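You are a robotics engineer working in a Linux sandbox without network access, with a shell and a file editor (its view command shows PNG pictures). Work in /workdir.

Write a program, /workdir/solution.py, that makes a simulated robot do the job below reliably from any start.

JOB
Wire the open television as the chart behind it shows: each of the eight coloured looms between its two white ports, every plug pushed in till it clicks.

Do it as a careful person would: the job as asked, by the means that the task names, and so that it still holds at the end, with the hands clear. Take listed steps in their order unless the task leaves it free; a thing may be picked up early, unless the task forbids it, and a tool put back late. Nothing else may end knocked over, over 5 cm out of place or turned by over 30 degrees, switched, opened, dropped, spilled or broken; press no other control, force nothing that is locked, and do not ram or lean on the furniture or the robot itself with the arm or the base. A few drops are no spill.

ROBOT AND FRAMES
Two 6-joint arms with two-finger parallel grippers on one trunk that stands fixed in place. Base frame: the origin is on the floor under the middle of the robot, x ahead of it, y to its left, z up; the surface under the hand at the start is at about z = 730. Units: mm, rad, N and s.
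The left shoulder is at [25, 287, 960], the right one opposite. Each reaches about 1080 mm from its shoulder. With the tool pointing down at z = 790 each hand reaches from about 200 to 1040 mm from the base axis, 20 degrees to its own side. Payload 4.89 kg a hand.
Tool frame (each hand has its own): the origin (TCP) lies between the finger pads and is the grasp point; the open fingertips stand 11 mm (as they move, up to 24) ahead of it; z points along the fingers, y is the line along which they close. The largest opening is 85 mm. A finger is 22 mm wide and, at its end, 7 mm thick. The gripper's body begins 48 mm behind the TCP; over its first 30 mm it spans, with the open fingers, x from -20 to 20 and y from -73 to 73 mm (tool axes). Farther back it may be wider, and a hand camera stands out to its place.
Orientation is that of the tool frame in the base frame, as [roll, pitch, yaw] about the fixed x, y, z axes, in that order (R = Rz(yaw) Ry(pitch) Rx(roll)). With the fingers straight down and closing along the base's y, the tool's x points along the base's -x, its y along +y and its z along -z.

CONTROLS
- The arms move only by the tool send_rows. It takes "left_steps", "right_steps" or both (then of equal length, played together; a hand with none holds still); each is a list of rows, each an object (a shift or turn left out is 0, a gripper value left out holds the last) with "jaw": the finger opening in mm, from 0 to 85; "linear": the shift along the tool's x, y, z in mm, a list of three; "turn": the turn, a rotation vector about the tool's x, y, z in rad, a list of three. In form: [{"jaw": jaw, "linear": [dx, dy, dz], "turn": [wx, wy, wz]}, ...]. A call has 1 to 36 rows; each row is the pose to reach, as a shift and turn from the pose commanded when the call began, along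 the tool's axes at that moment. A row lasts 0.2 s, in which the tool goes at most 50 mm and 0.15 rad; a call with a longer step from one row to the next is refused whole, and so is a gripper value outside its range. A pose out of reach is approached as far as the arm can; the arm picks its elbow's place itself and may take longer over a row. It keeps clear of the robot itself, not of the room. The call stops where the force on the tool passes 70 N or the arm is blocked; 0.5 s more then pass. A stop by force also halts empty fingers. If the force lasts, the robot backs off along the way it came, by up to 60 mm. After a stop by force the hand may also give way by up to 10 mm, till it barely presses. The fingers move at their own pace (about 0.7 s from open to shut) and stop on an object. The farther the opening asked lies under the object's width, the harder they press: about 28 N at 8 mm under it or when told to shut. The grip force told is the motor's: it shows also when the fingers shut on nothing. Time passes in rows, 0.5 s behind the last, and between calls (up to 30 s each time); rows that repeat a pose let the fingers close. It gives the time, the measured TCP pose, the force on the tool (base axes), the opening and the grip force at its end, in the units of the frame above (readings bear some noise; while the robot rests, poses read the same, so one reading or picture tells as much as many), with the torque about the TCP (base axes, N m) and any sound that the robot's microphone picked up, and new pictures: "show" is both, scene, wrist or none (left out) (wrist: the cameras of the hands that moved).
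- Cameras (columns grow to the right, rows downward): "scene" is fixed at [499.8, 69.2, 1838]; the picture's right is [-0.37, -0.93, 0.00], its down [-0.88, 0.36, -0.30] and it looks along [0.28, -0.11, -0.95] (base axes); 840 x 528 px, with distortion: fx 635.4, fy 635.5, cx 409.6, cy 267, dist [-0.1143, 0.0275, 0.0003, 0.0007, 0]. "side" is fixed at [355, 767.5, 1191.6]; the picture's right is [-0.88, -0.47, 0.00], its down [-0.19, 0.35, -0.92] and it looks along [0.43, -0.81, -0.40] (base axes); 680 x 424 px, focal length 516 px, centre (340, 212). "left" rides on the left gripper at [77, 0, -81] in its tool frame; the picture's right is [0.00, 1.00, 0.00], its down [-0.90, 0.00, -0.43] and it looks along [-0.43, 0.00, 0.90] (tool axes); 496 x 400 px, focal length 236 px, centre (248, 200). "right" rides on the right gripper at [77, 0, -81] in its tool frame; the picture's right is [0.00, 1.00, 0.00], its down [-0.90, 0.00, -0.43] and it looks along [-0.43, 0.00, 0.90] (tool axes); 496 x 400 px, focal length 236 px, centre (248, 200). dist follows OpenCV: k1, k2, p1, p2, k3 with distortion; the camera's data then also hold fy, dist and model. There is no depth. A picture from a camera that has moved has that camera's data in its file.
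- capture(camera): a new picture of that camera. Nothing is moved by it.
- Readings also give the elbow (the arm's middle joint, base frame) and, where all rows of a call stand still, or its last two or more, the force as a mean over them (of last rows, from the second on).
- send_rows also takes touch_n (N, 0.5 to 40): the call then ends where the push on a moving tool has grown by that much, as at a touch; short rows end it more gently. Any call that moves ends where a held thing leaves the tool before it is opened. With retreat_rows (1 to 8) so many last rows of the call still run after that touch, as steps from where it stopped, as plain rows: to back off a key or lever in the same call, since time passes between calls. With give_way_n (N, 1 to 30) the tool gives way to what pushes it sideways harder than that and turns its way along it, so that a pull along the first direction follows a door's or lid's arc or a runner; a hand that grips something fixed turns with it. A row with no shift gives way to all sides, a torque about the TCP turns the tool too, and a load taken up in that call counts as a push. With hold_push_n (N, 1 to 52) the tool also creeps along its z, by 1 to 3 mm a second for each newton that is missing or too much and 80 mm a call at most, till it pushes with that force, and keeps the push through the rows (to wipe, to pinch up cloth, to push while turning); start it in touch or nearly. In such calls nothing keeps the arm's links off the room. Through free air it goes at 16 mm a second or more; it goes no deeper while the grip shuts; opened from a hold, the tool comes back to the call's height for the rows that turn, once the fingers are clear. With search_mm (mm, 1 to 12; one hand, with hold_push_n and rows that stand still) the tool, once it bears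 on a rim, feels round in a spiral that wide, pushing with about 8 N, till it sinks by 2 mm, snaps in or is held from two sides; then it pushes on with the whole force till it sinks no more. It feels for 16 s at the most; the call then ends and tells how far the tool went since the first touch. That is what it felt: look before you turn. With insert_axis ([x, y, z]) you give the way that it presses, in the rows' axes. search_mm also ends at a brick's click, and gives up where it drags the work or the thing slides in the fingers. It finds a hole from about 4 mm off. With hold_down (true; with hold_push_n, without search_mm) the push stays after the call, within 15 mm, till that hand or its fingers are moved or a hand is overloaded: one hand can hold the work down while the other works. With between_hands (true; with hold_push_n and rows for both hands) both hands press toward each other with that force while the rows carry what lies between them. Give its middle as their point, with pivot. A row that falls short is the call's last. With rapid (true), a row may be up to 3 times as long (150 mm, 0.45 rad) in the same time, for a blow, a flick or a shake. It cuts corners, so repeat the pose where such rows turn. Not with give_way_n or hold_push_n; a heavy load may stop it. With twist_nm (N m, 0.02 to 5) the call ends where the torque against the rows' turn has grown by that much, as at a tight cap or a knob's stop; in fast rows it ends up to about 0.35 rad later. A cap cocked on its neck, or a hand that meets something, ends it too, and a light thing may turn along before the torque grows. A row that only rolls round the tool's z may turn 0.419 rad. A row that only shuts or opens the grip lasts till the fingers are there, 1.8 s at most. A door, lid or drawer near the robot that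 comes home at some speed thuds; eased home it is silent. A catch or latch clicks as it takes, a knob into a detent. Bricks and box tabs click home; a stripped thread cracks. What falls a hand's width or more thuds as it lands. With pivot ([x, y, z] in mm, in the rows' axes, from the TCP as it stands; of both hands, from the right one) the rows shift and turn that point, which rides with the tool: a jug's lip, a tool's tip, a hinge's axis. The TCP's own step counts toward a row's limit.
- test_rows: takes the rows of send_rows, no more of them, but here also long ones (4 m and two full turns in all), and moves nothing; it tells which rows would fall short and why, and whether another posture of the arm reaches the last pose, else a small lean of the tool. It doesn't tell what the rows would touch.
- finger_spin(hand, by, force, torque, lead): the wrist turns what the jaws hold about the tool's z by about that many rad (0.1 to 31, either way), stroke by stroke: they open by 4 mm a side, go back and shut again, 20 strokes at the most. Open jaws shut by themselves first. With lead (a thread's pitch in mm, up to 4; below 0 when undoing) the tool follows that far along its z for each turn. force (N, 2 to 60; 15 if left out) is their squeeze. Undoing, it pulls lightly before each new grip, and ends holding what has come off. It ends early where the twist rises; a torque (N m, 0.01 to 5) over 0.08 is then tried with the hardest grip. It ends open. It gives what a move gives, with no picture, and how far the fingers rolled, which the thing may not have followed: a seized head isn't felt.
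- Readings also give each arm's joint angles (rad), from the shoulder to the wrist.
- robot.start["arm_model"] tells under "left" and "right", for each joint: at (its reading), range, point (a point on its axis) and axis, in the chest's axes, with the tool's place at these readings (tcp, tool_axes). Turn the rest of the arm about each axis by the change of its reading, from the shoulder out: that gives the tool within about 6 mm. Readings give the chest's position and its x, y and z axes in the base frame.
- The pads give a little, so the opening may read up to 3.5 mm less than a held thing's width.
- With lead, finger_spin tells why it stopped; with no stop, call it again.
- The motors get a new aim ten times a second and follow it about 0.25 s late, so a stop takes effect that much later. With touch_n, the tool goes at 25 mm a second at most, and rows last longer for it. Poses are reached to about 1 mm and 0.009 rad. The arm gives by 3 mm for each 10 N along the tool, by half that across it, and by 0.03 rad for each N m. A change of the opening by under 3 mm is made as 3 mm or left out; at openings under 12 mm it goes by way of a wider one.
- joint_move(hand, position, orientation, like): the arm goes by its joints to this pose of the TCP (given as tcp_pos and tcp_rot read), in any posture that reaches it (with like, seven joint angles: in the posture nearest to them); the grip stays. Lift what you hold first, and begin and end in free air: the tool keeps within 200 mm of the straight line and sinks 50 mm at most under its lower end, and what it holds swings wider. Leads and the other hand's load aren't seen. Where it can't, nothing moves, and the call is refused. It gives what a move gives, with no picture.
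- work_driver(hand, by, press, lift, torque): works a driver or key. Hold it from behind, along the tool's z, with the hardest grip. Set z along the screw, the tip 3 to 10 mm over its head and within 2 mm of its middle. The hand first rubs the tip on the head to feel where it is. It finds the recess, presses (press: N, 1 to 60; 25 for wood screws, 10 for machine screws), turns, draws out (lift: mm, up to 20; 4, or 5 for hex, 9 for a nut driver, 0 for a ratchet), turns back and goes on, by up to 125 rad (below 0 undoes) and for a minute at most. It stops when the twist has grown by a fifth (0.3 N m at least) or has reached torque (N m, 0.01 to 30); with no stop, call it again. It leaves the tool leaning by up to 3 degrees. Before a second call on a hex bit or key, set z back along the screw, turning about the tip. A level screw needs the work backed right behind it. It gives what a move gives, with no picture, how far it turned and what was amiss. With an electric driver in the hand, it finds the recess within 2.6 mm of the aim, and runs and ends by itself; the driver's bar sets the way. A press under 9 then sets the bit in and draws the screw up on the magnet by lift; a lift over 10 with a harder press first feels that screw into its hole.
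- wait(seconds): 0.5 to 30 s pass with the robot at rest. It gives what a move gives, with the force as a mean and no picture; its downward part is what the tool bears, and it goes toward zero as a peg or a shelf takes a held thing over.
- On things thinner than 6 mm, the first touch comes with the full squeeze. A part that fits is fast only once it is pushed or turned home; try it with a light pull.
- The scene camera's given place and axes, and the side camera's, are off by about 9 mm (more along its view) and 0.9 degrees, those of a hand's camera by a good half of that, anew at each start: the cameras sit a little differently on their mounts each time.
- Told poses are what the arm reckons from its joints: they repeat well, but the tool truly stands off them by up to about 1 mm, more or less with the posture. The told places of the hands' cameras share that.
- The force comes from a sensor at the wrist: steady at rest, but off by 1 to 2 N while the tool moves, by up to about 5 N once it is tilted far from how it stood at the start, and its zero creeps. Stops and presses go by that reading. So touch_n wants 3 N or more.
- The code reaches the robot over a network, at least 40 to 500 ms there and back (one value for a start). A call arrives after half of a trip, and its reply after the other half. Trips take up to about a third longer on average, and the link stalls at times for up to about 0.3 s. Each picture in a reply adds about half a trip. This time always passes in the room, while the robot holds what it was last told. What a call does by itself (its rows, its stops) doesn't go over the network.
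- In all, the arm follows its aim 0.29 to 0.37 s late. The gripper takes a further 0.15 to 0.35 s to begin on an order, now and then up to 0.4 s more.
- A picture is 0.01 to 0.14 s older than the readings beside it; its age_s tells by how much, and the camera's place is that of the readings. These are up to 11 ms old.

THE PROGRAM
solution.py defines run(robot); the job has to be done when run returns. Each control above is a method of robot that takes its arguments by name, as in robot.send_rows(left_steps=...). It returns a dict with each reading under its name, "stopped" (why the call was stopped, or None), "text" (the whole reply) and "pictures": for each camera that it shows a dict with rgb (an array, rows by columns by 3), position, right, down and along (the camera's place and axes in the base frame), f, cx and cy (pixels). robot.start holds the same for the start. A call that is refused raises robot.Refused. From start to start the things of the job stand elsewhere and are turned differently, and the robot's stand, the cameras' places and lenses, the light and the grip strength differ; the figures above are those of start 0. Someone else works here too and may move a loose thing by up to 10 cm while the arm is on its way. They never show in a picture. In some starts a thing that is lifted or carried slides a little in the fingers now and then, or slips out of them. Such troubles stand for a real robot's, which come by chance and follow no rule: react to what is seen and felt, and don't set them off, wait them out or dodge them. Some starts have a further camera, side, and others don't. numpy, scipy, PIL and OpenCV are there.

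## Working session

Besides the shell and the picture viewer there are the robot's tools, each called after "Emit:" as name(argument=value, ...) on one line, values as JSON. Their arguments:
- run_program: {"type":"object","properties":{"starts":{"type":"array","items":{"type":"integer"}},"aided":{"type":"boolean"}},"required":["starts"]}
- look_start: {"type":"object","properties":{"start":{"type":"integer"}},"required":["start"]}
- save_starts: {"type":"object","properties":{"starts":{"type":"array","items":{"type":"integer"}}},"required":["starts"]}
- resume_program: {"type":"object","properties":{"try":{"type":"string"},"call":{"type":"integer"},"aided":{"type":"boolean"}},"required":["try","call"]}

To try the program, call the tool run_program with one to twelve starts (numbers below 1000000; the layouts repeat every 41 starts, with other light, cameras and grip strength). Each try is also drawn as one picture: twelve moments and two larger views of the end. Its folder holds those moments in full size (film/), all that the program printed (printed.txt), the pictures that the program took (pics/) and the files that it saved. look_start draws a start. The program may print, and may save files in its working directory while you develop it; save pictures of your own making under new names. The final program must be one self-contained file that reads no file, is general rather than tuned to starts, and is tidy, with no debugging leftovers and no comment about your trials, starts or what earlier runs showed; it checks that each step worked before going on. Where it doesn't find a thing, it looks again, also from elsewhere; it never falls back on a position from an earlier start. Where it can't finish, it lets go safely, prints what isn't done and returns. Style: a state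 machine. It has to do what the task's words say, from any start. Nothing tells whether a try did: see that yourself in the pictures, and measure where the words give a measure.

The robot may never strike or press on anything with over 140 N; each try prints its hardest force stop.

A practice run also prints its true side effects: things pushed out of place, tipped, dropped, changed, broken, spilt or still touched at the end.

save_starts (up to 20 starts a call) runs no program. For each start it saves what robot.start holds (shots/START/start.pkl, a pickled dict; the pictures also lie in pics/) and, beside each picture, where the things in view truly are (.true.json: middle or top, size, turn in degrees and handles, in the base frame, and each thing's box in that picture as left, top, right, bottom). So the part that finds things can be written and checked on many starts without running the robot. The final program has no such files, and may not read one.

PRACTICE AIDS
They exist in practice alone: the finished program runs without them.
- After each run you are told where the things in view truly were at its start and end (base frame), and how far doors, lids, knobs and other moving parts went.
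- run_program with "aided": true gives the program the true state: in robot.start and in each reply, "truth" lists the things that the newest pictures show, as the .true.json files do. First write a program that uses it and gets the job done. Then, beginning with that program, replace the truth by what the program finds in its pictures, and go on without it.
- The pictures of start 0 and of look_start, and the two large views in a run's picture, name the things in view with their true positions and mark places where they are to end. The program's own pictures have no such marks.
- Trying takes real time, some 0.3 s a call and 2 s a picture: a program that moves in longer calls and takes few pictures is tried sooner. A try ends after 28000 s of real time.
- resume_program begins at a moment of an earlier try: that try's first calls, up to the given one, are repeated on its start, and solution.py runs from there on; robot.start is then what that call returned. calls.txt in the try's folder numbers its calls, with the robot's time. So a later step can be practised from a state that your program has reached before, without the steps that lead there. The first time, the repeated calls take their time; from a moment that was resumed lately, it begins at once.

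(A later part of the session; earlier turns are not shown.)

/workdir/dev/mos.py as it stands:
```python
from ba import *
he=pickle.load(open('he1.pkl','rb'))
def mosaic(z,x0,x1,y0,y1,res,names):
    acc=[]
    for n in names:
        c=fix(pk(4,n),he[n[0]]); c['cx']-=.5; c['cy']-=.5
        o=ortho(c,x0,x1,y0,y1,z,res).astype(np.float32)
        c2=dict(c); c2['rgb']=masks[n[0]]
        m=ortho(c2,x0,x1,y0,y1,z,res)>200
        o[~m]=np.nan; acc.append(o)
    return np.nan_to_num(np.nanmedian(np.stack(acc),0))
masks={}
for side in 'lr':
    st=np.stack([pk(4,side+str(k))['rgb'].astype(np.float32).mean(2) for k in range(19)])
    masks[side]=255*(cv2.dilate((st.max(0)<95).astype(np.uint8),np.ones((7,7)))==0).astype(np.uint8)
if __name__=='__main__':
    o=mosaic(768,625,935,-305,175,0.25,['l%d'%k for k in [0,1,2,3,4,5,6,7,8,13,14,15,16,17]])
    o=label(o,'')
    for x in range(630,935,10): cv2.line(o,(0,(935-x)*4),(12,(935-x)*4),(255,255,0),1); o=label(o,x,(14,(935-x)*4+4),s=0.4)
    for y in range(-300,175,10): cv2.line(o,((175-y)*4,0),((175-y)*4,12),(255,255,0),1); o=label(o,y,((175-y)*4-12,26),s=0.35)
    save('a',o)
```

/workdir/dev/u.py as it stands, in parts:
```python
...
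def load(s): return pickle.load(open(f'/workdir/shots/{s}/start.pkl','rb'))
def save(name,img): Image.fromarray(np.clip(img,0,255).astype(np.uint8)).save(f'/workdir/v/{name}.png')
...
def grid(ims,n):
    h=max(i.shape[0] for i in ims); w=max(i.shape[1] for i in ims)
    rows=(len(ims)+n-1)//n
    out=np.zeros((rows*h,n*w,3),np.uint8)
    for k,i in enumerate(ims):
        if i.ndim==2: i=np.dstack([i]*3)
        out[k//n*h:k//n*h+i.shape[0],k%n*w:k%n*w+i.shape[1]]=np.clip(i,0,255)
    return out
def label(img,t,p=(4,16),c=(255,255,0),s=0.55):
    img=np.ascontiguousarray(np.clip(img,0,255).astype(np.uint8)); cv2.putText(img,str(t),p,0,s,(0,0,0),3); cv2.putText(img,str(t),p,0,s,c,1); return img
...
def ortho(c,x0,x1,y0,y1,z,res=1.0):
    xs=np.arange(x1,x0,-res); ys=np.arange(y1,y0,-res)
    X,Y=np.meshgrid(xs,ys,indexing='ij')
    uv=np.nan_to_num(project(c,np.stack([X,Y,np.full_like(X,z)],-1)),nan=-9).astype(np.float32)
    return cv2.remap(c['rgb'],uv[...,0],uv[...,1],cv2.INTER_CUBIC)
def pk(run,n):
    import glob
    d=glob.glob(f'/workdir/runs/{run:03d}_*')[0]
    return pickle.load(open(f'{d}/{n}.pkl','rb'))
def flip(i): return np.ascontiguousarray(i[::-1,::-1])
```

View /workdir/v/a.png

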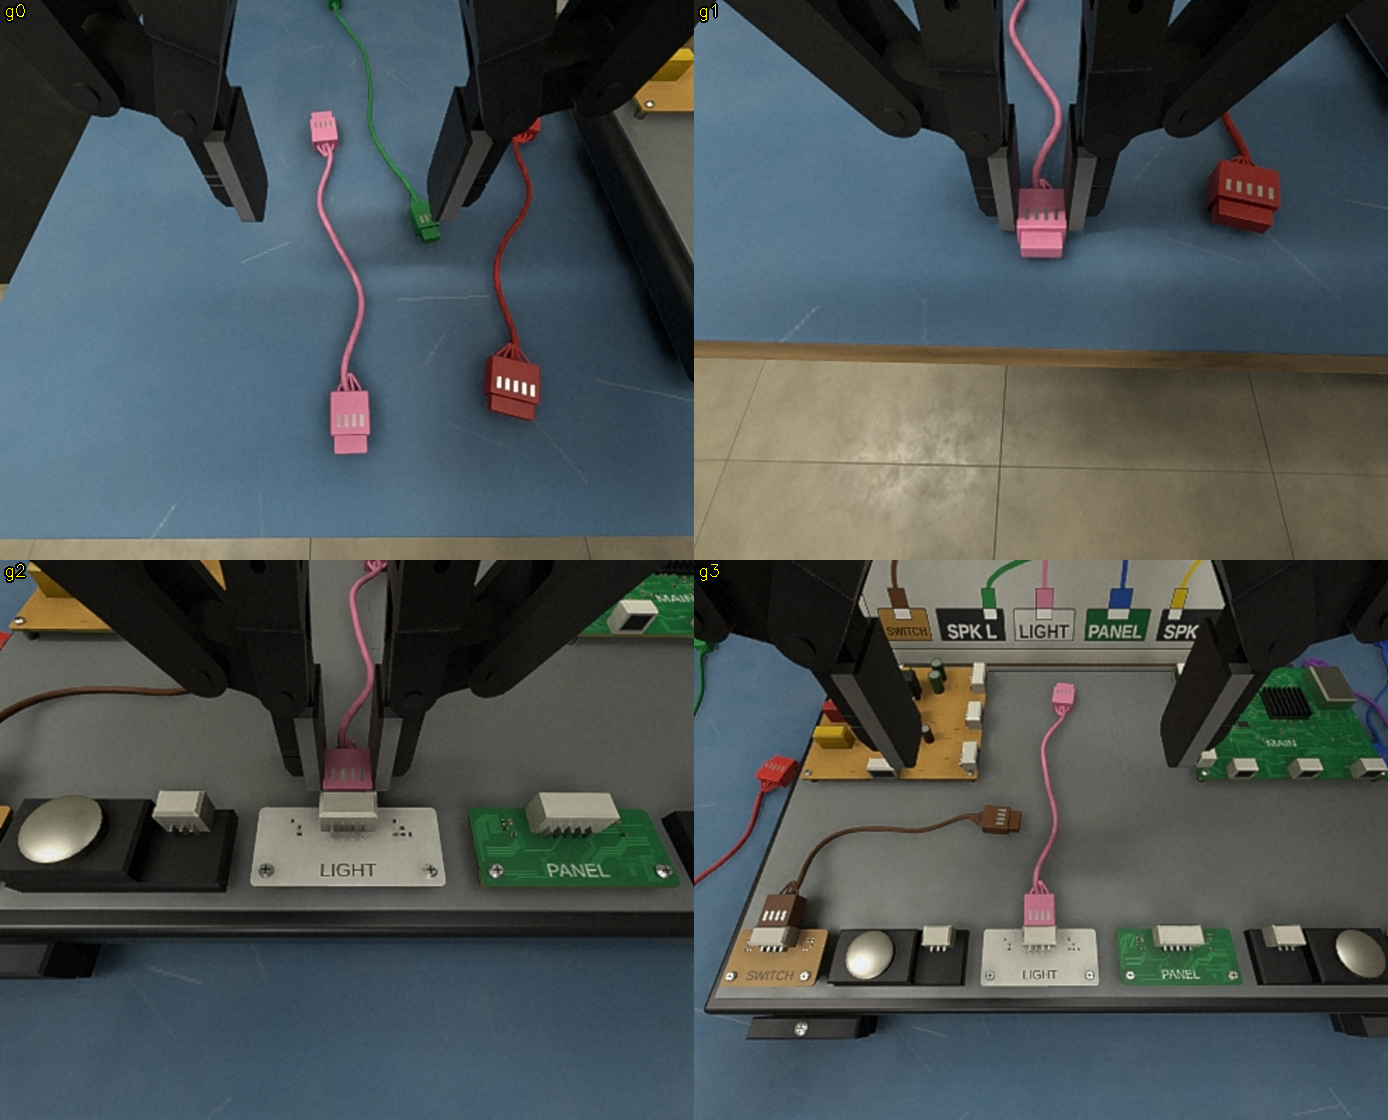

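```bash
cd /workdir; ls; ls dev runs; cat dev/u.py dev/base.py; cat dev/meas.py
```

```text
dev
pics
runs
shots
solution.py
start0
v
dev:
ba.py
base.py
e1.py
e2.py
e3.py
e4.py
e5.py
e6.py
gauge.py
he0.pkl
he1.pkl
meas.py
model.pkl
mos.py
u.py

runs:
003_start0
004_start0
005_start0
006_start0
007_start0
007_start41
007_start82
008_start0
import pickle, json, numpy as np, cv2
from PIL import Image
def load(s): return pickle.load(open(f'/workdir/shots/{s}/start.pkl','rb'))
def save(name,img): Image.fromarray(np.clip(img,0,255).astype(np.uint8)).save(f'/workdir/v/{name}.png')
def up(img,k,it=cv2.INTER_CUBIC): return cv2.resize(img,None,fx=k,fy=k,interpolation=it)
def grid(ims,n):
    h=max(i.shape[0] for i in ims); w=max(i.shape[1] for i in ims)
    rows=(len(ims)+n-1)//n
    out=np.zeros((rows*h,n*w,3),np.uint8)
    for k,i in enumerate(ims):
        if i.ndim==2: i=np.dstack([i]*3)
        out[k//n*h:k//n*h+i.shape[0],k%n*w:k%n*w+i.shape[1]]=np.clip(i,0,255)
    return out
def label(img,t,p=(4,16),c=(255,255,0),s=0.55):
    img=np.ascontiguousarray(np.clip(img,0,255).astype(np.uint8)); cv2.putText(img,str(t),p,0,s,(0,0,0),3); cv2.putText(img,str(t),p,0,s,c,1); return img
def project(c,P):
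    d=np.asarray(P,float)-c['position']
    z=d@c['along']; z=np.where(z>1,z,np.nan)
    x=d@c['right']/z; y=d@c['down']/z
    if 'dist' in c:
        k1,k2,p1,p2,k3=c['dist']; r2=x*x+y*y; g=1+k1*r2+k2*r2*r2+k3*r2**3
        x,y=x*g+2*p1*x*y+p2*(r2+2*x*x), y*g+p1*(r2+2*y*y)+2*p2*x*y
    return np.stack([c['cx']+c['f']*x,c['cy']+c.get('fy',c['f'])*y],-1)
def ortho(c,x0,x1,y0,y1,z,res=1.0):
    xs=np.arange(x1,x0,-res); ys=np.arange(y1,y0,-res)
    X,Y=np.meshgrid(xs,ys,indexing='ij')
    uv=np.nan_to_num(project(c,np.stack([X,Y,np.full_like(X,z)],-1)),nan=-9).astype(np.float32)
    return cv2.remap(c['rgb'],uv[...,0],uv[...,1],cv2.INTER_CUBIC)
def pk(run,n):
    import glob
    d=glob.glob(f'/workdir/runs/{run:03d}_*')[0]
    return pickle.load(open(f'{d}/{n}.pkl','rb'))
def flip(i): return np.ascontiguousarray(i[::-1,::-1])
import numpy as np, pickle, time
from scipy.spatial.transform import Rotation as Rot
def down(yaw, tilt=0.0):
    """tool down; yaw = direction of -x tool (camera looks that way)"""
    R0=np.diag([-1.0,1.0,-1.0])
    return Rot.from_euler('z',yaw).as_matrix()@Rot.from_euler('y',-tilt).as_matrix()@R0
class Arm:
    def __init__(s,robot,side):
        s.robot=robot; s.side=side; s.sync(robot.start); s.log=[]
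    def sync(s,r):
        s.p=np.array(r[s.side+'_tcp_pos'],float); s.R=Rot.from_euler('xyz',r[s.side+'_tcp_rot']).as_matrix(); s.r=r
    def rows(s,p,R,step=45,ang=0.14,jaw=None,hold=0):
        d=s.R.T@(np.array(p,float)-s.p); w=Rot.from_matrix(s.R.T@R).as_rotvec()
        n=int(max(1,np.ceil(np.linalg.norm(d)/step),np.ceil(np.linalg.norm(w)/ang)))
        rows=[{'linear':(d*k/n).tolist(),'turn':(w*k/n).tolist()} for k in range(1,n+1)]
        rows+= [dict(rows[-1]) for _ in range(hold)]
        if jaw is not None:
            for r in rows: r['jaw']=jaw
        return rows
    def go(s,p,R=None,step=45,ang=0.14,jaw=None,hold=0,verbose=True,**kw):
        R=s.R if R is None else R
        r=s.robot.send_rows(**{s.side+'_steps':s.rows(p,R,step,ang,jaw,hold)},**kw)
        s.r=r
        s.sync(r)
        if verbose: s.say(p,r)
        return r
    def say(s,p,r):
        print(s.side,'t',r['time'],'aim',np.round(p,1),'at',r[s.side+'_tcp_pos'],r[s.side+'_tcp_rot'],'F',r[s.side+'_contact_force'],'T',r[s.side+'_torque'],'w',r[s.side+'_gripper_width'],r[s.side+'_grip_force'],'stop',r['stopped'],{k:v for k,v in r.items() if not k.startswith(('left_','right_','chest')) and 'allow' not in k and k not in('time','text','pictures','stopped','truth')})
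    def shot(s,name):
        r=s.robot.capture(camera=s.side)
        pic=r['pictures'][s.side]
        pic=dict(pic); pic['tcp']=s.r[s.side+'_tcp_pos']; pic['rot']=s.r[s.side+'_tcp_rot']; pic['jaw']=s.r[s.side+'_gripper_width']; pic['q']=s.r[s.side+'_joint angles']
        pickle.dump(pic,open(name+'.pkl','wb'))
        return r
def cap(robot,cam,name):
    r=robot.capture(camera=cam); pickle.dump(dict(r['pictures'][cam]),open(name+'.pkl','wb')); return r
def tr(r,col):
    for t in r.get('truth',[]):
        if col in t['name'] and 'plug' in t['name']: print('   truth',t)
def d2(a): return np.array([np.cos(a),np.sin(a),0])
TV0=np.array([784.2,-65.75,0])
def plugs(robot,col,cam='scene'):
    r=robot.capture(camera=cam); tr(r,col)
    return [t for t in r['truth'] if t['name']==col+' plug']
def pick(A,c,a,yaw,w,floor=730):
    """c centre, a nose direction angle"""
    c=np.array(c,float)-9*d2(a)
    A.go([c[0],c[1],floor+80],down(yaw),jaw=w+14,verbose=False)
    A.go([c[0],c[1],floor+35],down(yaw),hold=1,verbose=False)
    A.go([c[0],c[1],floor+25],down(yaw),hold=1,verbose=False)
    A.go(A.p,A.R,jaw=0,hold=3)
def push(A,a,n=30):
    for k in range(n):
        r=A.go(A.p+2*d2(a),A.R,hold=0)
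        if r.get('heard') or np.linalg.norm(r[A.side+'_contact_force'])>38: break
from ba import *
from scipy.ndimage import map_coordinates
from mos import masks
he=pickle.load(open('he1.pkl','rb'))
O=np.array([784.2,-65.2,0])
# port: X,Y of the mouth's middle, outward dir, plug width
ports={'brownA':(8.8,151,(-1,0),17),'redA':(109,84.7,(0,-1),22),'orangeA':(66,84.7,(0,-1),17),'pinkA':(25,84.7,(0,-1),17),
'redB':(109,-75,(0,1),22),'orangeB':(69,-75,(0,1),17),'blueB':(31,-75,(0,1),22),'greenB':(8.8,-105,(-1,0),12),'yellowB':(8.8,-150,(-1,0),12),'purpleB':(8.8,-194,(-1,0),12),
'brownF':(-97,186,(1,0),17),'greenF':(-97,97,(1,0),12),'pinkF':(-97,39.7,(1,0),17),'blueF':(-97,-37,(1,0),22),'yellowF':(-97,-97,(1,0),12),'purpleF':(-97,-177,(1,0),12)}
boards={'power':(8.3,126.8,84.2,211.2),'main':(8.3,126.8,-211.5,-74.3),'switch':(-126.7,-96.7,161,211),'light':(-126.7,-96.7,7.7,71.7),'panel':(-126.7,-96.7,-70,-4),'keys':(-126.7,-96.7,-211.5,-161.6)}
par={'zb':768.,'H':11.5,'D':8.5,'dW':2.5,'bev':1.,'mw':-2.,'m0':1.8,'m1':9.2}
for k,(x,y,d,w) in ports.items(): par[k+'x']=x; par[k+'y']=y
for k,b in boards.items():
    for i in range(4): par[k+str(i)]=b[i]
for w in (12,17,22): par['w%d'%w]=w
names=list(par)
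Z=np.array([0,0,1.])
def segs(p):
    S=[]  # a,b,inward,normal for visibility, kind
    for k in boards:
        x0,x1,y0,y1=[p[k+str(i)] for i in range(4)]; z=p['zb']
        for a,b,n in [((x0,y0+4),(x0,y1-4),(-1,0)),((x1,y0+4),(x1,y1-4),(1,0)),((x0+4,y0),(x1-4,y0),(0,-1)),((x0+4,y1),(x1-4,y1),(0,1))]:
            n=np.array([*n,0.]); S.append((np.array([*a,z]),np.array([*b,z]),-n,-n,'b',12))
    for k,(_,_,d,w) in ports.items():
        w=p['w%d'%w]; n=np.array([*d,0.]); s=np.cross(Z,n); c=np.array([p[k+'x'],p[k+'y'],p['zb']])
        P=lambda a,b,h: c+a*n+b*s+h*Z
        m=(w+p['mw'])/2; W=(w+p['dW'])/2; H=p['H']; D=p['D']; bv=p['bev']
        S+=[(P(0,-m+1,p['m0']),P(0,m-1,p['m0']),Z,n,'m',6),(P(0,-m+1,p['m1']),P(0,m-1,p['m1']),-Z,n,'m',6)]
        for g in (-1,1): S.append((P(0,g*m,p['m0']+1.5),P(0,g*m,p['m1']-1.5),-g*s,n,'m',4))
        if k=='pinkF': continue
        S+=[(P(-D+bv,-W+2,H),P(-D+bv,W-2,H),n,n+0.1*Z*0,'t',6)]
        S+=[(P(-bv,-W+2,H),P(-bv,W-2,H),-n,-n,'t',6)]
        for g in (-1,1):
            S.append((P(-2,g*(W-bv),H),P(-D+2,g*(W-bv),H),-g*s,-g*s,'s',4))
            S.append((P(0,g*W,2),P(0,g*W,H-3),-g*s,n-g*s,'v',4))
    return S
def pts(p):
    out=[[],[],[],[],[]]
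    for a,b,i,n,k,m in segs(p):
        t=np.linspace(0,1,m)[:,None]; out[0].append(a+(b-a)*t); out[1]+=[(b-a)/np.linalg.norm(b-a)]*m; out[2]+=[i]*m; out[3]+=[n]*m; out[4]+=[k]*m
    return [np.concatenate(out[0])+O]+[np.array(o) for o in out[1:]]
N=['l%d'%k for k in range(19)]+['r%d'%k for k in range(19)]
C0=[fix(pk(4,n),he[n[0]]) for n in N]
def find(c,side,p,r):
    P,T,I,V,K=pts(p); uv=project(c,P); t=project(c,P+T*.1)-uv; t/=np.linalg.norm(t,axis=1,keepdims=True); n=t[:,::-1]*[1,-1]
    n*=np.sign(np.sum(n*(project(c,P+I*.1)-uv),1))[:,None]
    e=c['position']-P; dist=np.linalg.norm(e,axis=1); e/=dist[:,None]; cs=np.sum(e*V,1)
    vis=np.where(K=='m',cs>0.35,np.where(K=='b',cs>-0.02,np.where(K=='v',(cs>0.3),np.where(K=='t',cs>0.55,cs>0.55))))
    ok=vis&np.isfinite(uv).all(1)&(uv[:,0]>6)&(uv[:,0]<490)&(uv[:,1]>6)&(uv[:,1]<394)&(dist<260)
    idx=np.where(ok)[0]; idx=idx[masks[side][uv[idx,1].astype(int),uv[idx,0].astype(int)]>0]
    s=np.arange(-r-1,r+1.01,0.25); q=uv[idx,None]+s[None,:,None]*n[idx,None]-0.5
    img=c['rgb'].astype(float)
    prof=np.stack([sum(map_coordinates(img[...,ch],[q[...,1]+o*t[idx,None,1],q[...,0]+o*t[idx,None,0]],order=1) for o in(-1,0,1))/3 for ch in range(3)],-1)
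    g=prof[:,4:]-prof[:,:-4]; s=s[2:-2]
    lum=g@[.3,.5,.2]; k=K[idx][:,None]
    sc=np.where(k=='m',-lum,np.where(k=='b',np.linalg.norm(g,axis=2),lum))
    j=sc.argmax(1); good=(j>1)&(j<len(s)-2)&(sc.max(1)>12)
    w=np.clip(sc-0.6*sc.max(1,keepdims=True),0,None)*(abs(s[None]-s[j][:,None])<1.3)
    off=(w*s).sum(1)/(w.sum(1)+1e-9)
    idx=idx[good]; return idx,n[idx],uv[idx]+off[good,None]*n[idx]
if __name__=='__main__':
    x=np.concatenate([[par[k] for k in names],np.zeros(6*len(N))]); x0=x.copy(); m=len(names)
    for r in [4,3,2,1.5,1.5]:
        p=dict(zip(names,x)); H=x[m:].reshape(-1,6)
        obs=[find(fix(c,h),n[0],p,r) for c,h,n in zip(C0,H,N)]
        for it in range(4):
            p=dict(zip(names,x)); H=x[m:].reshape(-1,6); P=pts(p)[0]
            dP=[(pts({**p,k:p[k]+.01})[0]-P)/.01 for k in names]
            A=np.diag(np.concatenate([np.full(m,1/9.),np.tile([1/.6**2]*3+[1/.002**2]*3,len(N))])); b=-A@(x-x0); E=[]
            for i,(c,h,(idx,n,uv)) in enumerate(zip(C0,H,obs)):
                f=lambda c,P: np.sum((project(c,P)-uv)*n,1)
                cc=fix(c,h); e=f(cc,P[idx]); J=np.zeros((len(idx),len(x)))
                for j in range(m): J[:,j]=(f(cc,P[idx]+dP[j][idx]*.01)-e)/.01
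                for j in range(6):
                    d=np.zeros(6); d[j]=1e-4; J[:,m+6*i+j]=(f(fix(c,h+d),P[idx])-e)/1e-4
                w=1/(1+(e/.4)**2)/.4**2; A+=J.T@(J*w[:,None]); b-=J.T@(w*e); E.append(e)
            x=x+np.linalg.solve(A,b)
        E=np.concatenate(E); print(r,len(E),np.median(abs(E)))
    p=dict(zip(names,x)); print({k:round(float(v),2) for k,v in p.items()}); H=x[m:].reshape(-1,6); print(np.round(H[:19].mean(0),4),np.round(H[19:].mean(0),4),np.round(H.std(0),4))
    pickle.dump((p,H),open('model.pkl','wb'))
```

View /workdir/start0/pics/000_scene.png

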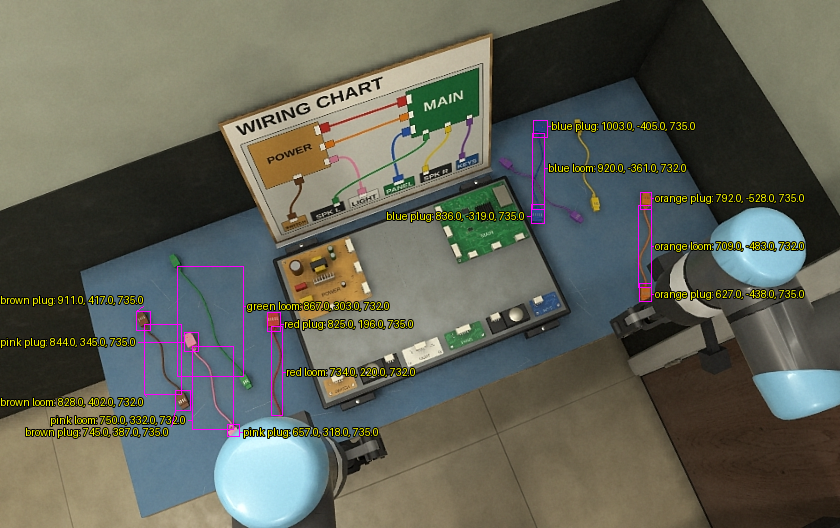

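```bash
cd /workdir/dev; cat ba.py mos.py gauge.py; python3 -c "
import pickle
p,H=pickle.load(open('model.pkl','rb'))
print({k:round(float(v),2) for k,v in p.items()})
from u import *
ims=[]
for n in ['a0','a2','a5','a9','a12','a15']:
    c=pk(3,n); ims.append(label(flip(c['rgb']),n+' '+str(np.round(c['tcp']))))
save('t',grid(ims,3))
s=load(0); print(s.keys()); print(s['arm_model'])
"
```

```text
from u import *
from scipy.spatial.transform import Rotation as Rot
from scipy.optimize import least_squares
import itertools
def camT(p):
    return np.stack([p['right'],p['down'],p['along']],1), np.array(p['position'])
def fix(p,h):
    R,t=camT(p); U,_,V=np.linalg.svd(R); R=U@V
    t=t+R@h[:3]; R=R@Rot.from_rotvec(h[3:6]).as_matrix()
    q=dict(p); q.update(position=t,right=R[:,0],down=R[:,1],along=R[:,2]); 
    if len(h)>6: q['f']=p['f']*(1+h[6])
    return q
if __name__=='__main__':
  sift=cv2.SIFT_create(contrastThreshold=0.02)
  out={}
  for side in 'lr':
    P=[pk(4,side+str(k)) for k in range(19)]
    print(P[0]['position'],P[0]['tcp'],P[0]['right'],P[0]['along'],P[0]['rot'])
    st=np.stack([p['rgb'].astype(float).mean(2) for p in P]); mask=(cv2.dilate((st.max(0)<75).astype(np.uint8),np.ones((11,11)))==0).astype(np.uint8)
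    F=[]
    for p in P:
        g=up(cv2.cvtColor(p['rgb'],cv2.COLOR_RGB2GRAY),2)
        k,d=sift.detectAndCompute(g,up(mask,2,cv2.INTER_NEAREST)); F.append((np.array([x.pt for x in k])/2-0.25-0.125,d))
    M=[]
    for i,j in itertools.combinations(range(19),2):
        m=cv2.BFMatcher().knnMatch(F[i][1],F[j][1],k=2)
        m=[a for a,b in m if a.distance<0.7*b.distance]
        if len(m)>8: M.append((i,j,F[i][0][[a.queryIdx for a in m]],F[j][0][[a.trainIdx for a in m]]))
    def ray(c,uv):
        d=(uv[:,:1]+.5-c['cx'])/c['f']*c['right']+(uv[:,1:]+.5-c['cy'])/c['f']*c['down']+c['along']; return d/np.linalg.norm(d,axis=1,keepdims=True)
    def tri(a,b,ua,ub):
        da,db=ray(a,ua),ray(b,ub); n=np.cross(da,db); nn=np.linalg.norm(n,axis=1); w=b['position']-a['position']
        e=n@w/nn; s=np.einsum('ij,ij->i',np.cross(w,db),n)/nn**2
        return e,a['position']+da*s[:,None],s,nn
    for it,thr in enumerate([12,4,2]):
        h=np.zeros(7) if it==0 else h
        C=[fix(p,h) for p in P]; G=[]
        for i,j,ua,ub in M:
            e,X,s,nn=tri(C[i],C[j],ua,ub); ok=(abs(e)<thr)&(X[:,2]>715)&(X[:,2]<900)&(s>50)&(nn>0.15)
            if ok.sum()>3: G.append((i,j,ua[ok],ub[ok]))
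        def res(h):
            C=[fix(p,h) for p in P]
            return np.concatenate([tri(C[i],C[j],ua,ub)[0] for i,j,ua,ub in G]+[h[:3]/50,h[3:]/0.1])
        r=least_squares(res,h,loss='soft_l1',f_scale=0.5,x_scale=[1,1,1,.01,.01,.01,.01]); h=r.x
        print(side,len(r.fun),np.round(h,4),np.median(abs(r.fun)))
    out[side]=h
    C=[fix(p,h) for p in P]
    X=np.concatenate([tri(C[i],C[j],ua,ub)[1] for i,j,ua,ub in G])
    print(np.histogram(X[:,2],np.arange(750,792,2)))
  pickle.dump(out,open('he0.pkl','wb'))
from ba import *
he=pickle.load(open('he1.pkl','rb'))
def mosaic(z,x0,x1,y0,y1,res,names):
    acc=[]
    for n in names:
        c=fix(pk(4,n),he[n[0]]); c['cx']-=.5; c['cy']-=.5
        o=ortho(c,x0,x1,y0,y1,z,res).astype(np.float32)
        c2=dict(c); c2['rgb']=masks[n[0]]
        m=ortho(c2,x0,x1,y0,y1,z,res)>200
        o[~m]=np.nan; acc.append(o)
    return np.nan_to_num(np.nanmedian(np.stack(acc),0))
masks={}
for side in 'lr':
    st=np.stack([pk(4,side+str(k))['rgb'].astype(np.float32).mean(2) for k in range(19)])
    masks[side]=255*(cv2.dilate((st.max(0)<95).astype(np.uint8),np.ones((7,7)))==0).astype(np.uint8)
if __name__=='__main__':
    o=mosaic(768,625,935,-305,175,0.25,['l%d'%k for k in [0,1,2,3,4,5,6,7,8,13,14,15,16,17]])
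    o=label(o,'')
    for x in range(630,935,10): cv2.line(o,(0,(935-x)*4),(12,(935-x)*4),(255,255,0),1); o=label(o,x,(14,(935-x)*4+4),s=0.4)
    for y in range(-300,175,10): cv2.line(o,((175-y)*4,0),((175-y)*4,12),(255,255,0),1); o=label(o,y,((175-y)*4-12,26),s=0.35)
    save('a',o)
from ba import *
he=pickle.load(open('he0.pkl','rb'))
# pad corners: near top inner (x=11,z=zt), far top inner (x=-11,z=zt)
obs={'l':[(203,421),(1522,421),(272,620),(1450,622)],'r':[(160,267),(1380,268),(228,470),(1324,470)]}
out={}
def pts(zt,w): return np.array([[w,-42.5,zt],[w,42.5,zt],[-w,-42.5,zt],[-w,42.5,zt]])
def mod(side,dz):
    h=he[side][:6].copy(); h[:3]+=dz*np.array([0,-0.43,0.903]); return h
def res(x):
    r=[]
    for i,side in enumerate('lr'):
        p=pk(4,side+'0'); c=fix(p,mod(side,x[i])); R=Rot.from_euler('xyz',p['rot']).as_matrix()
        uv=project(c,pts(-26.5,x[3])@R.T+p['tcp'])
        r.append((uv-(np.array(obs[side])/5+[75,235])).ravel())
    return np.concatenate(r)
r=least_squares(res,[0,0,-26,11]); print(r.x,np.round(r.fun,2))
for i,side in enumerate('lr'): out[side]=mod(side,r.x[i]); print(out[side])
pickle.dump(out,open('he1.pkl','wb'))
{'zb': 768.13, 'H': 10.89, 'D': 10.32, 'dW': 2.54, 'bev': 0.94, 'mw': -1.47, 'm0': 1.75, 'm1': 9.6, 'brownAx': 9.05, 'brownAy': 149.4, 'redAx': 107.01, 'redAy': 84.43, 'orangeAx': 64.8, 'orangeAy': 84.47, 'pinkAx': 24.84, 'pinkAy': 84.38, 'redBx': 107.16, 'redBy': -75.61, 'orangeBx': 68.99, 'orangeBy': -75.71, 'blueBx': 31.02, 'blueBy': -75.67, 'greenBx': 8.83, 'greenBy': -104.81, 'yellowBx': 8.69, 'yellowBy': -149.69, 'purpleBx': 8.6, 'purpleBy': -194.64, 'brownFx': -97.12, 'brownFy': 186.56, 'greenFx': -97.06, 'greenFy': 95.52, 'pinkFx': -97.09, 'pinkFy': 39.69, 'blueFx': -97.02, 'blueFy': -37.81, 'yellowFx': -97.03, 'yellowFy':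 -96.88, 'purpleFx': -96.84, 'purpleFy': -176.67, 'power0': 9.03, 'power1': 128.41, 'power2': 84.43, 'power3': 211.27, 'main0': 9.11, 'main1': 126.81, 'main2': -214.56, 'main3': -75.35, 'switch0': -127.22, 'switch1': -96.9, 'switch2': 161.35, 'switch3': 211.33, 'light0': -127.14, 'light1': -96.9, 'light2': 7.25, 'light3': 71.41, 'panel0': -127.06, 'panel1': -96.99, 'panel2': -70.63, 'panel3': -4.83, 'keys0': -126.95, 'keys1': -97.1, 'keys2': -212.28, 'keys3': -162.76, 'w12': 12.63, 'w17': 17.13, 'w22': 21.8}
dict_keys(['stopped', 'text', 'time', 'left_tcp_pos', 'left_tcp_rot', 'left_contact_force', 'left_torque', 'left_gripper_width', 'left_grip_force', 'left_joint angles', 'left_elbow', 'right_tcp_pos', 'right_tcp_rot', 'right_contact_force', 'right_torque', 'right_gripper_width', 'right_grip_force', 'right_joint angles', 'right_elbow', 'chest position', 'chest axes', 'pictures', 'arm_model'])
{'left': {'at': [0.25831, 0.09913, 0.0, 1.6071, 1.70676, 1.57132, 0.25866], 'range': [[-2.96706, 2.96706], [-1.65806, 1.95477], [0.0, 0.0], [0.03491, 2.86234], [-1.15192, 4.76475], [-2.96706, 2.96706], [-3.05433, 3.05433]], 'point': [[60.0, 420.0, 0.0], [24.8, 286.6, 0.0], [24.8, 286.6, 0.0], [98.9, 402.5, 422.9], [474.4, 303.3, 370.0], [442.0, 180.5, 370.0], [538.7, 155.0, 270.0]], 'axis': [[0.0, 0.0, -1.0], [0.2554, 0.9668, 0.0], [0.0, 0.0, 0.0], [0.2554, 0.9668, 0.0], [-0.2554, -0.9668, 0.0], [0.9668, -0.2554, 0.0004], [-0.0005, -0.0005, 1.0]], 'slides': [False, False, False, False, False, False, False], 'tcp': [538.8, 155.1, 127.9], 'tool_axes': [[-1.0, -0.0003, -0.0005], [-0.0003, 1.0, 0.0005], [0.0005, 0.0005, -1.0]]}, 'right': {'at': [-0.04747, 0.07662, 0.0, 1.8483, 1.92388, 1.56957, -0.04311], 'range': [[-2.96706, 2.96706], [-1.65806, 1.95477], [0.0, 0.0], [0.03491, 2.86234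], [-1.15192, 4.76475], [-2.96706, 2.96706], [-3.05433, 3.05433]], 'point': [[60.0, -420.0, 0.0], [66.6, -282.2, 0.0], [66.6, -282.2, 0.0], [92.9, -414.6, 423.8], [460.1, -432.0, 287.8], [466.1, -305.2, 287.8], [565.9, -309.8, 187.7]], 'axis': [[0.0, 0.0, 1.0], [0.0475, 0.9989, 0.0], [0.0, 0.0, 0.0], [0.0475, 0.9989, 0.0], [-0.0475, -0.9989, 0.0], [-0.9989, 0.0475, 0.0011], [-0.0011, 0.0013, -1.0]], 'slides': [False, False, False, False, False, False, False], 'tcp': [565.8, -309.6, 45.7], 'tool_axes': [[-1.0, 0.0044, 0.0011], [0.0044, 1.0, 0.0013], [-0.0011, 0.0013, -1.0]]}}
```

View /workdir/v/t.png

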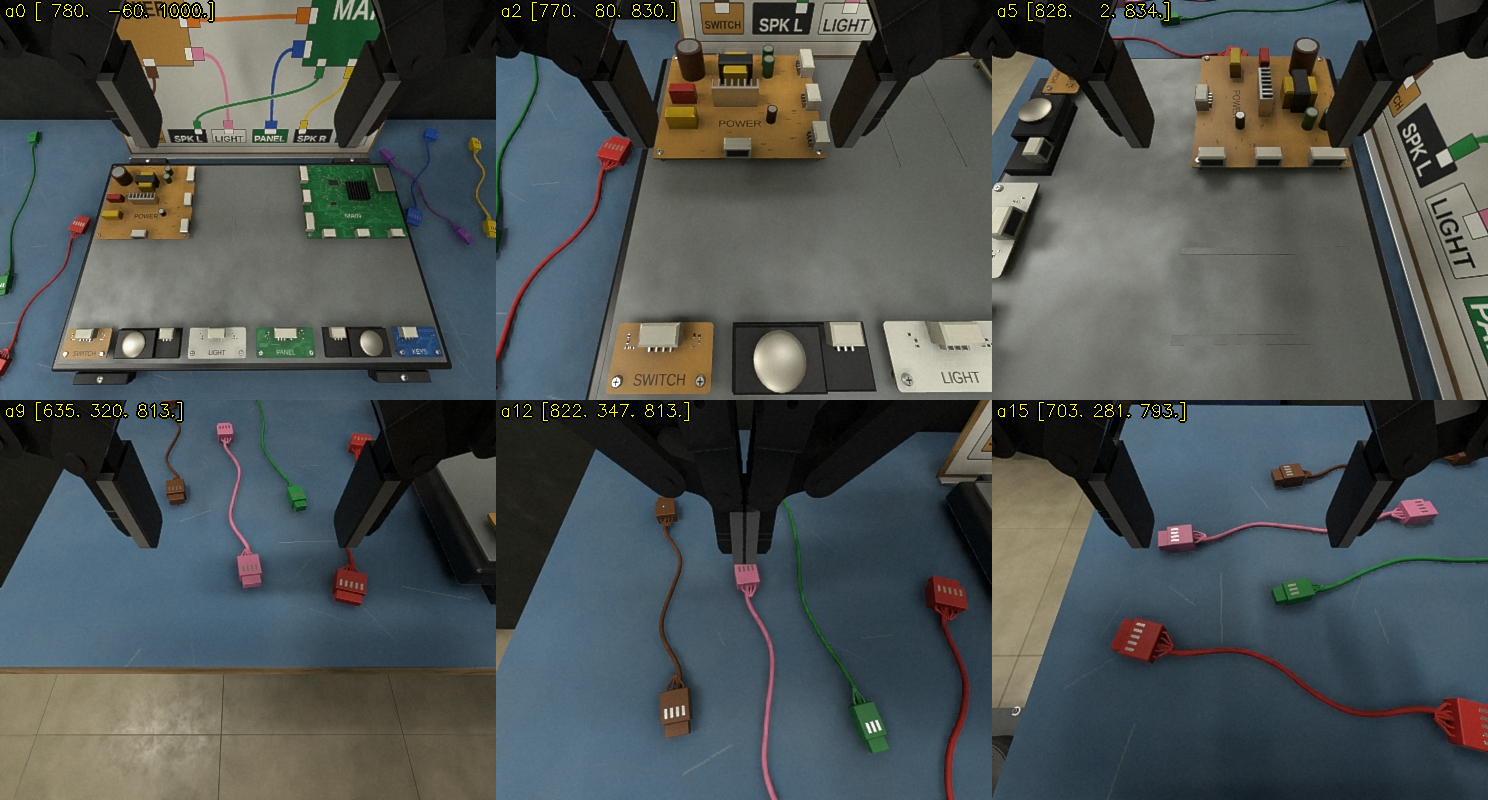

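```bash
cd /workdir/dev; python3 -c "
from u import *
ims=[]
for r,n in [(5,'g0'),(5,'g1'),(5,'g2'),(5,'g6'),(5,'g7'),(5,'g8'),(8,'g0'),(8,'g2'),(8,'g3')]:
    c=pk(r,n); ims.append(label(flip(c['rgb']),n+' '+str(np.round(c['tcp']))))
save('t',grid(ims,3))
ims=[]
for s in range(0,20):
    st=load(s); ims.append(label(ortho(st['pictures']['scene'],480,1120,-720,720,735,3),s))
save('t2',grid(ims,4))
"; cat e6.py; ls ../runs/008_start0; ls ../runs/005_start0
```

```text
def run(robot):
    L=Arm(robot,'left'); Rr=Arm(robot,'right'); rad=np.radians
    L.go([700,320,820],down(0),jaw=60,hold=1); L.shot('g0')
    pick(L,[629,319,735],rad(181),rad(1),17); L.shot('g1')
    L.go(L.p+[0,0,230],L.R,verbose=False)
    port=TV0+[-97,40,773.4]
    L.go(port+[80,-20,200],down(0),verbose=False)
    L.go(port+[25,0,20],down(0),hold=1,step=25); L.go(port+[25,0,20],down(0),hold=1);plugs(robot,'pink')
    push(L,np.pi,14); L.shot('g2')
    L.go(L.p+[2,0,0],L.R,jaw=32,hold=3)
    L.go(L.p+[30,0,90],L.R,jaw=85,hold=1); L.shot('g3'); plugs(robot,'pink')
calls.txt
film
film.png
g0.pkl
g1.pkl
g2.pkl
g3.pkl
pics
printed.txt
solution.py
calls.txt
film
film.png
g0.pkl
g1.pkl
g2.pkl
g6.pkl
g7.pkl
g8.pkl
h3.pkl
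h4.pkl
h5.pkl
h6.pkl
pics
printed.txt
s0.pkl
s1.pkl
s2.pkl
s3.pkl
s4.pkl
s5.pkl
s6.pkl
solution.py
```

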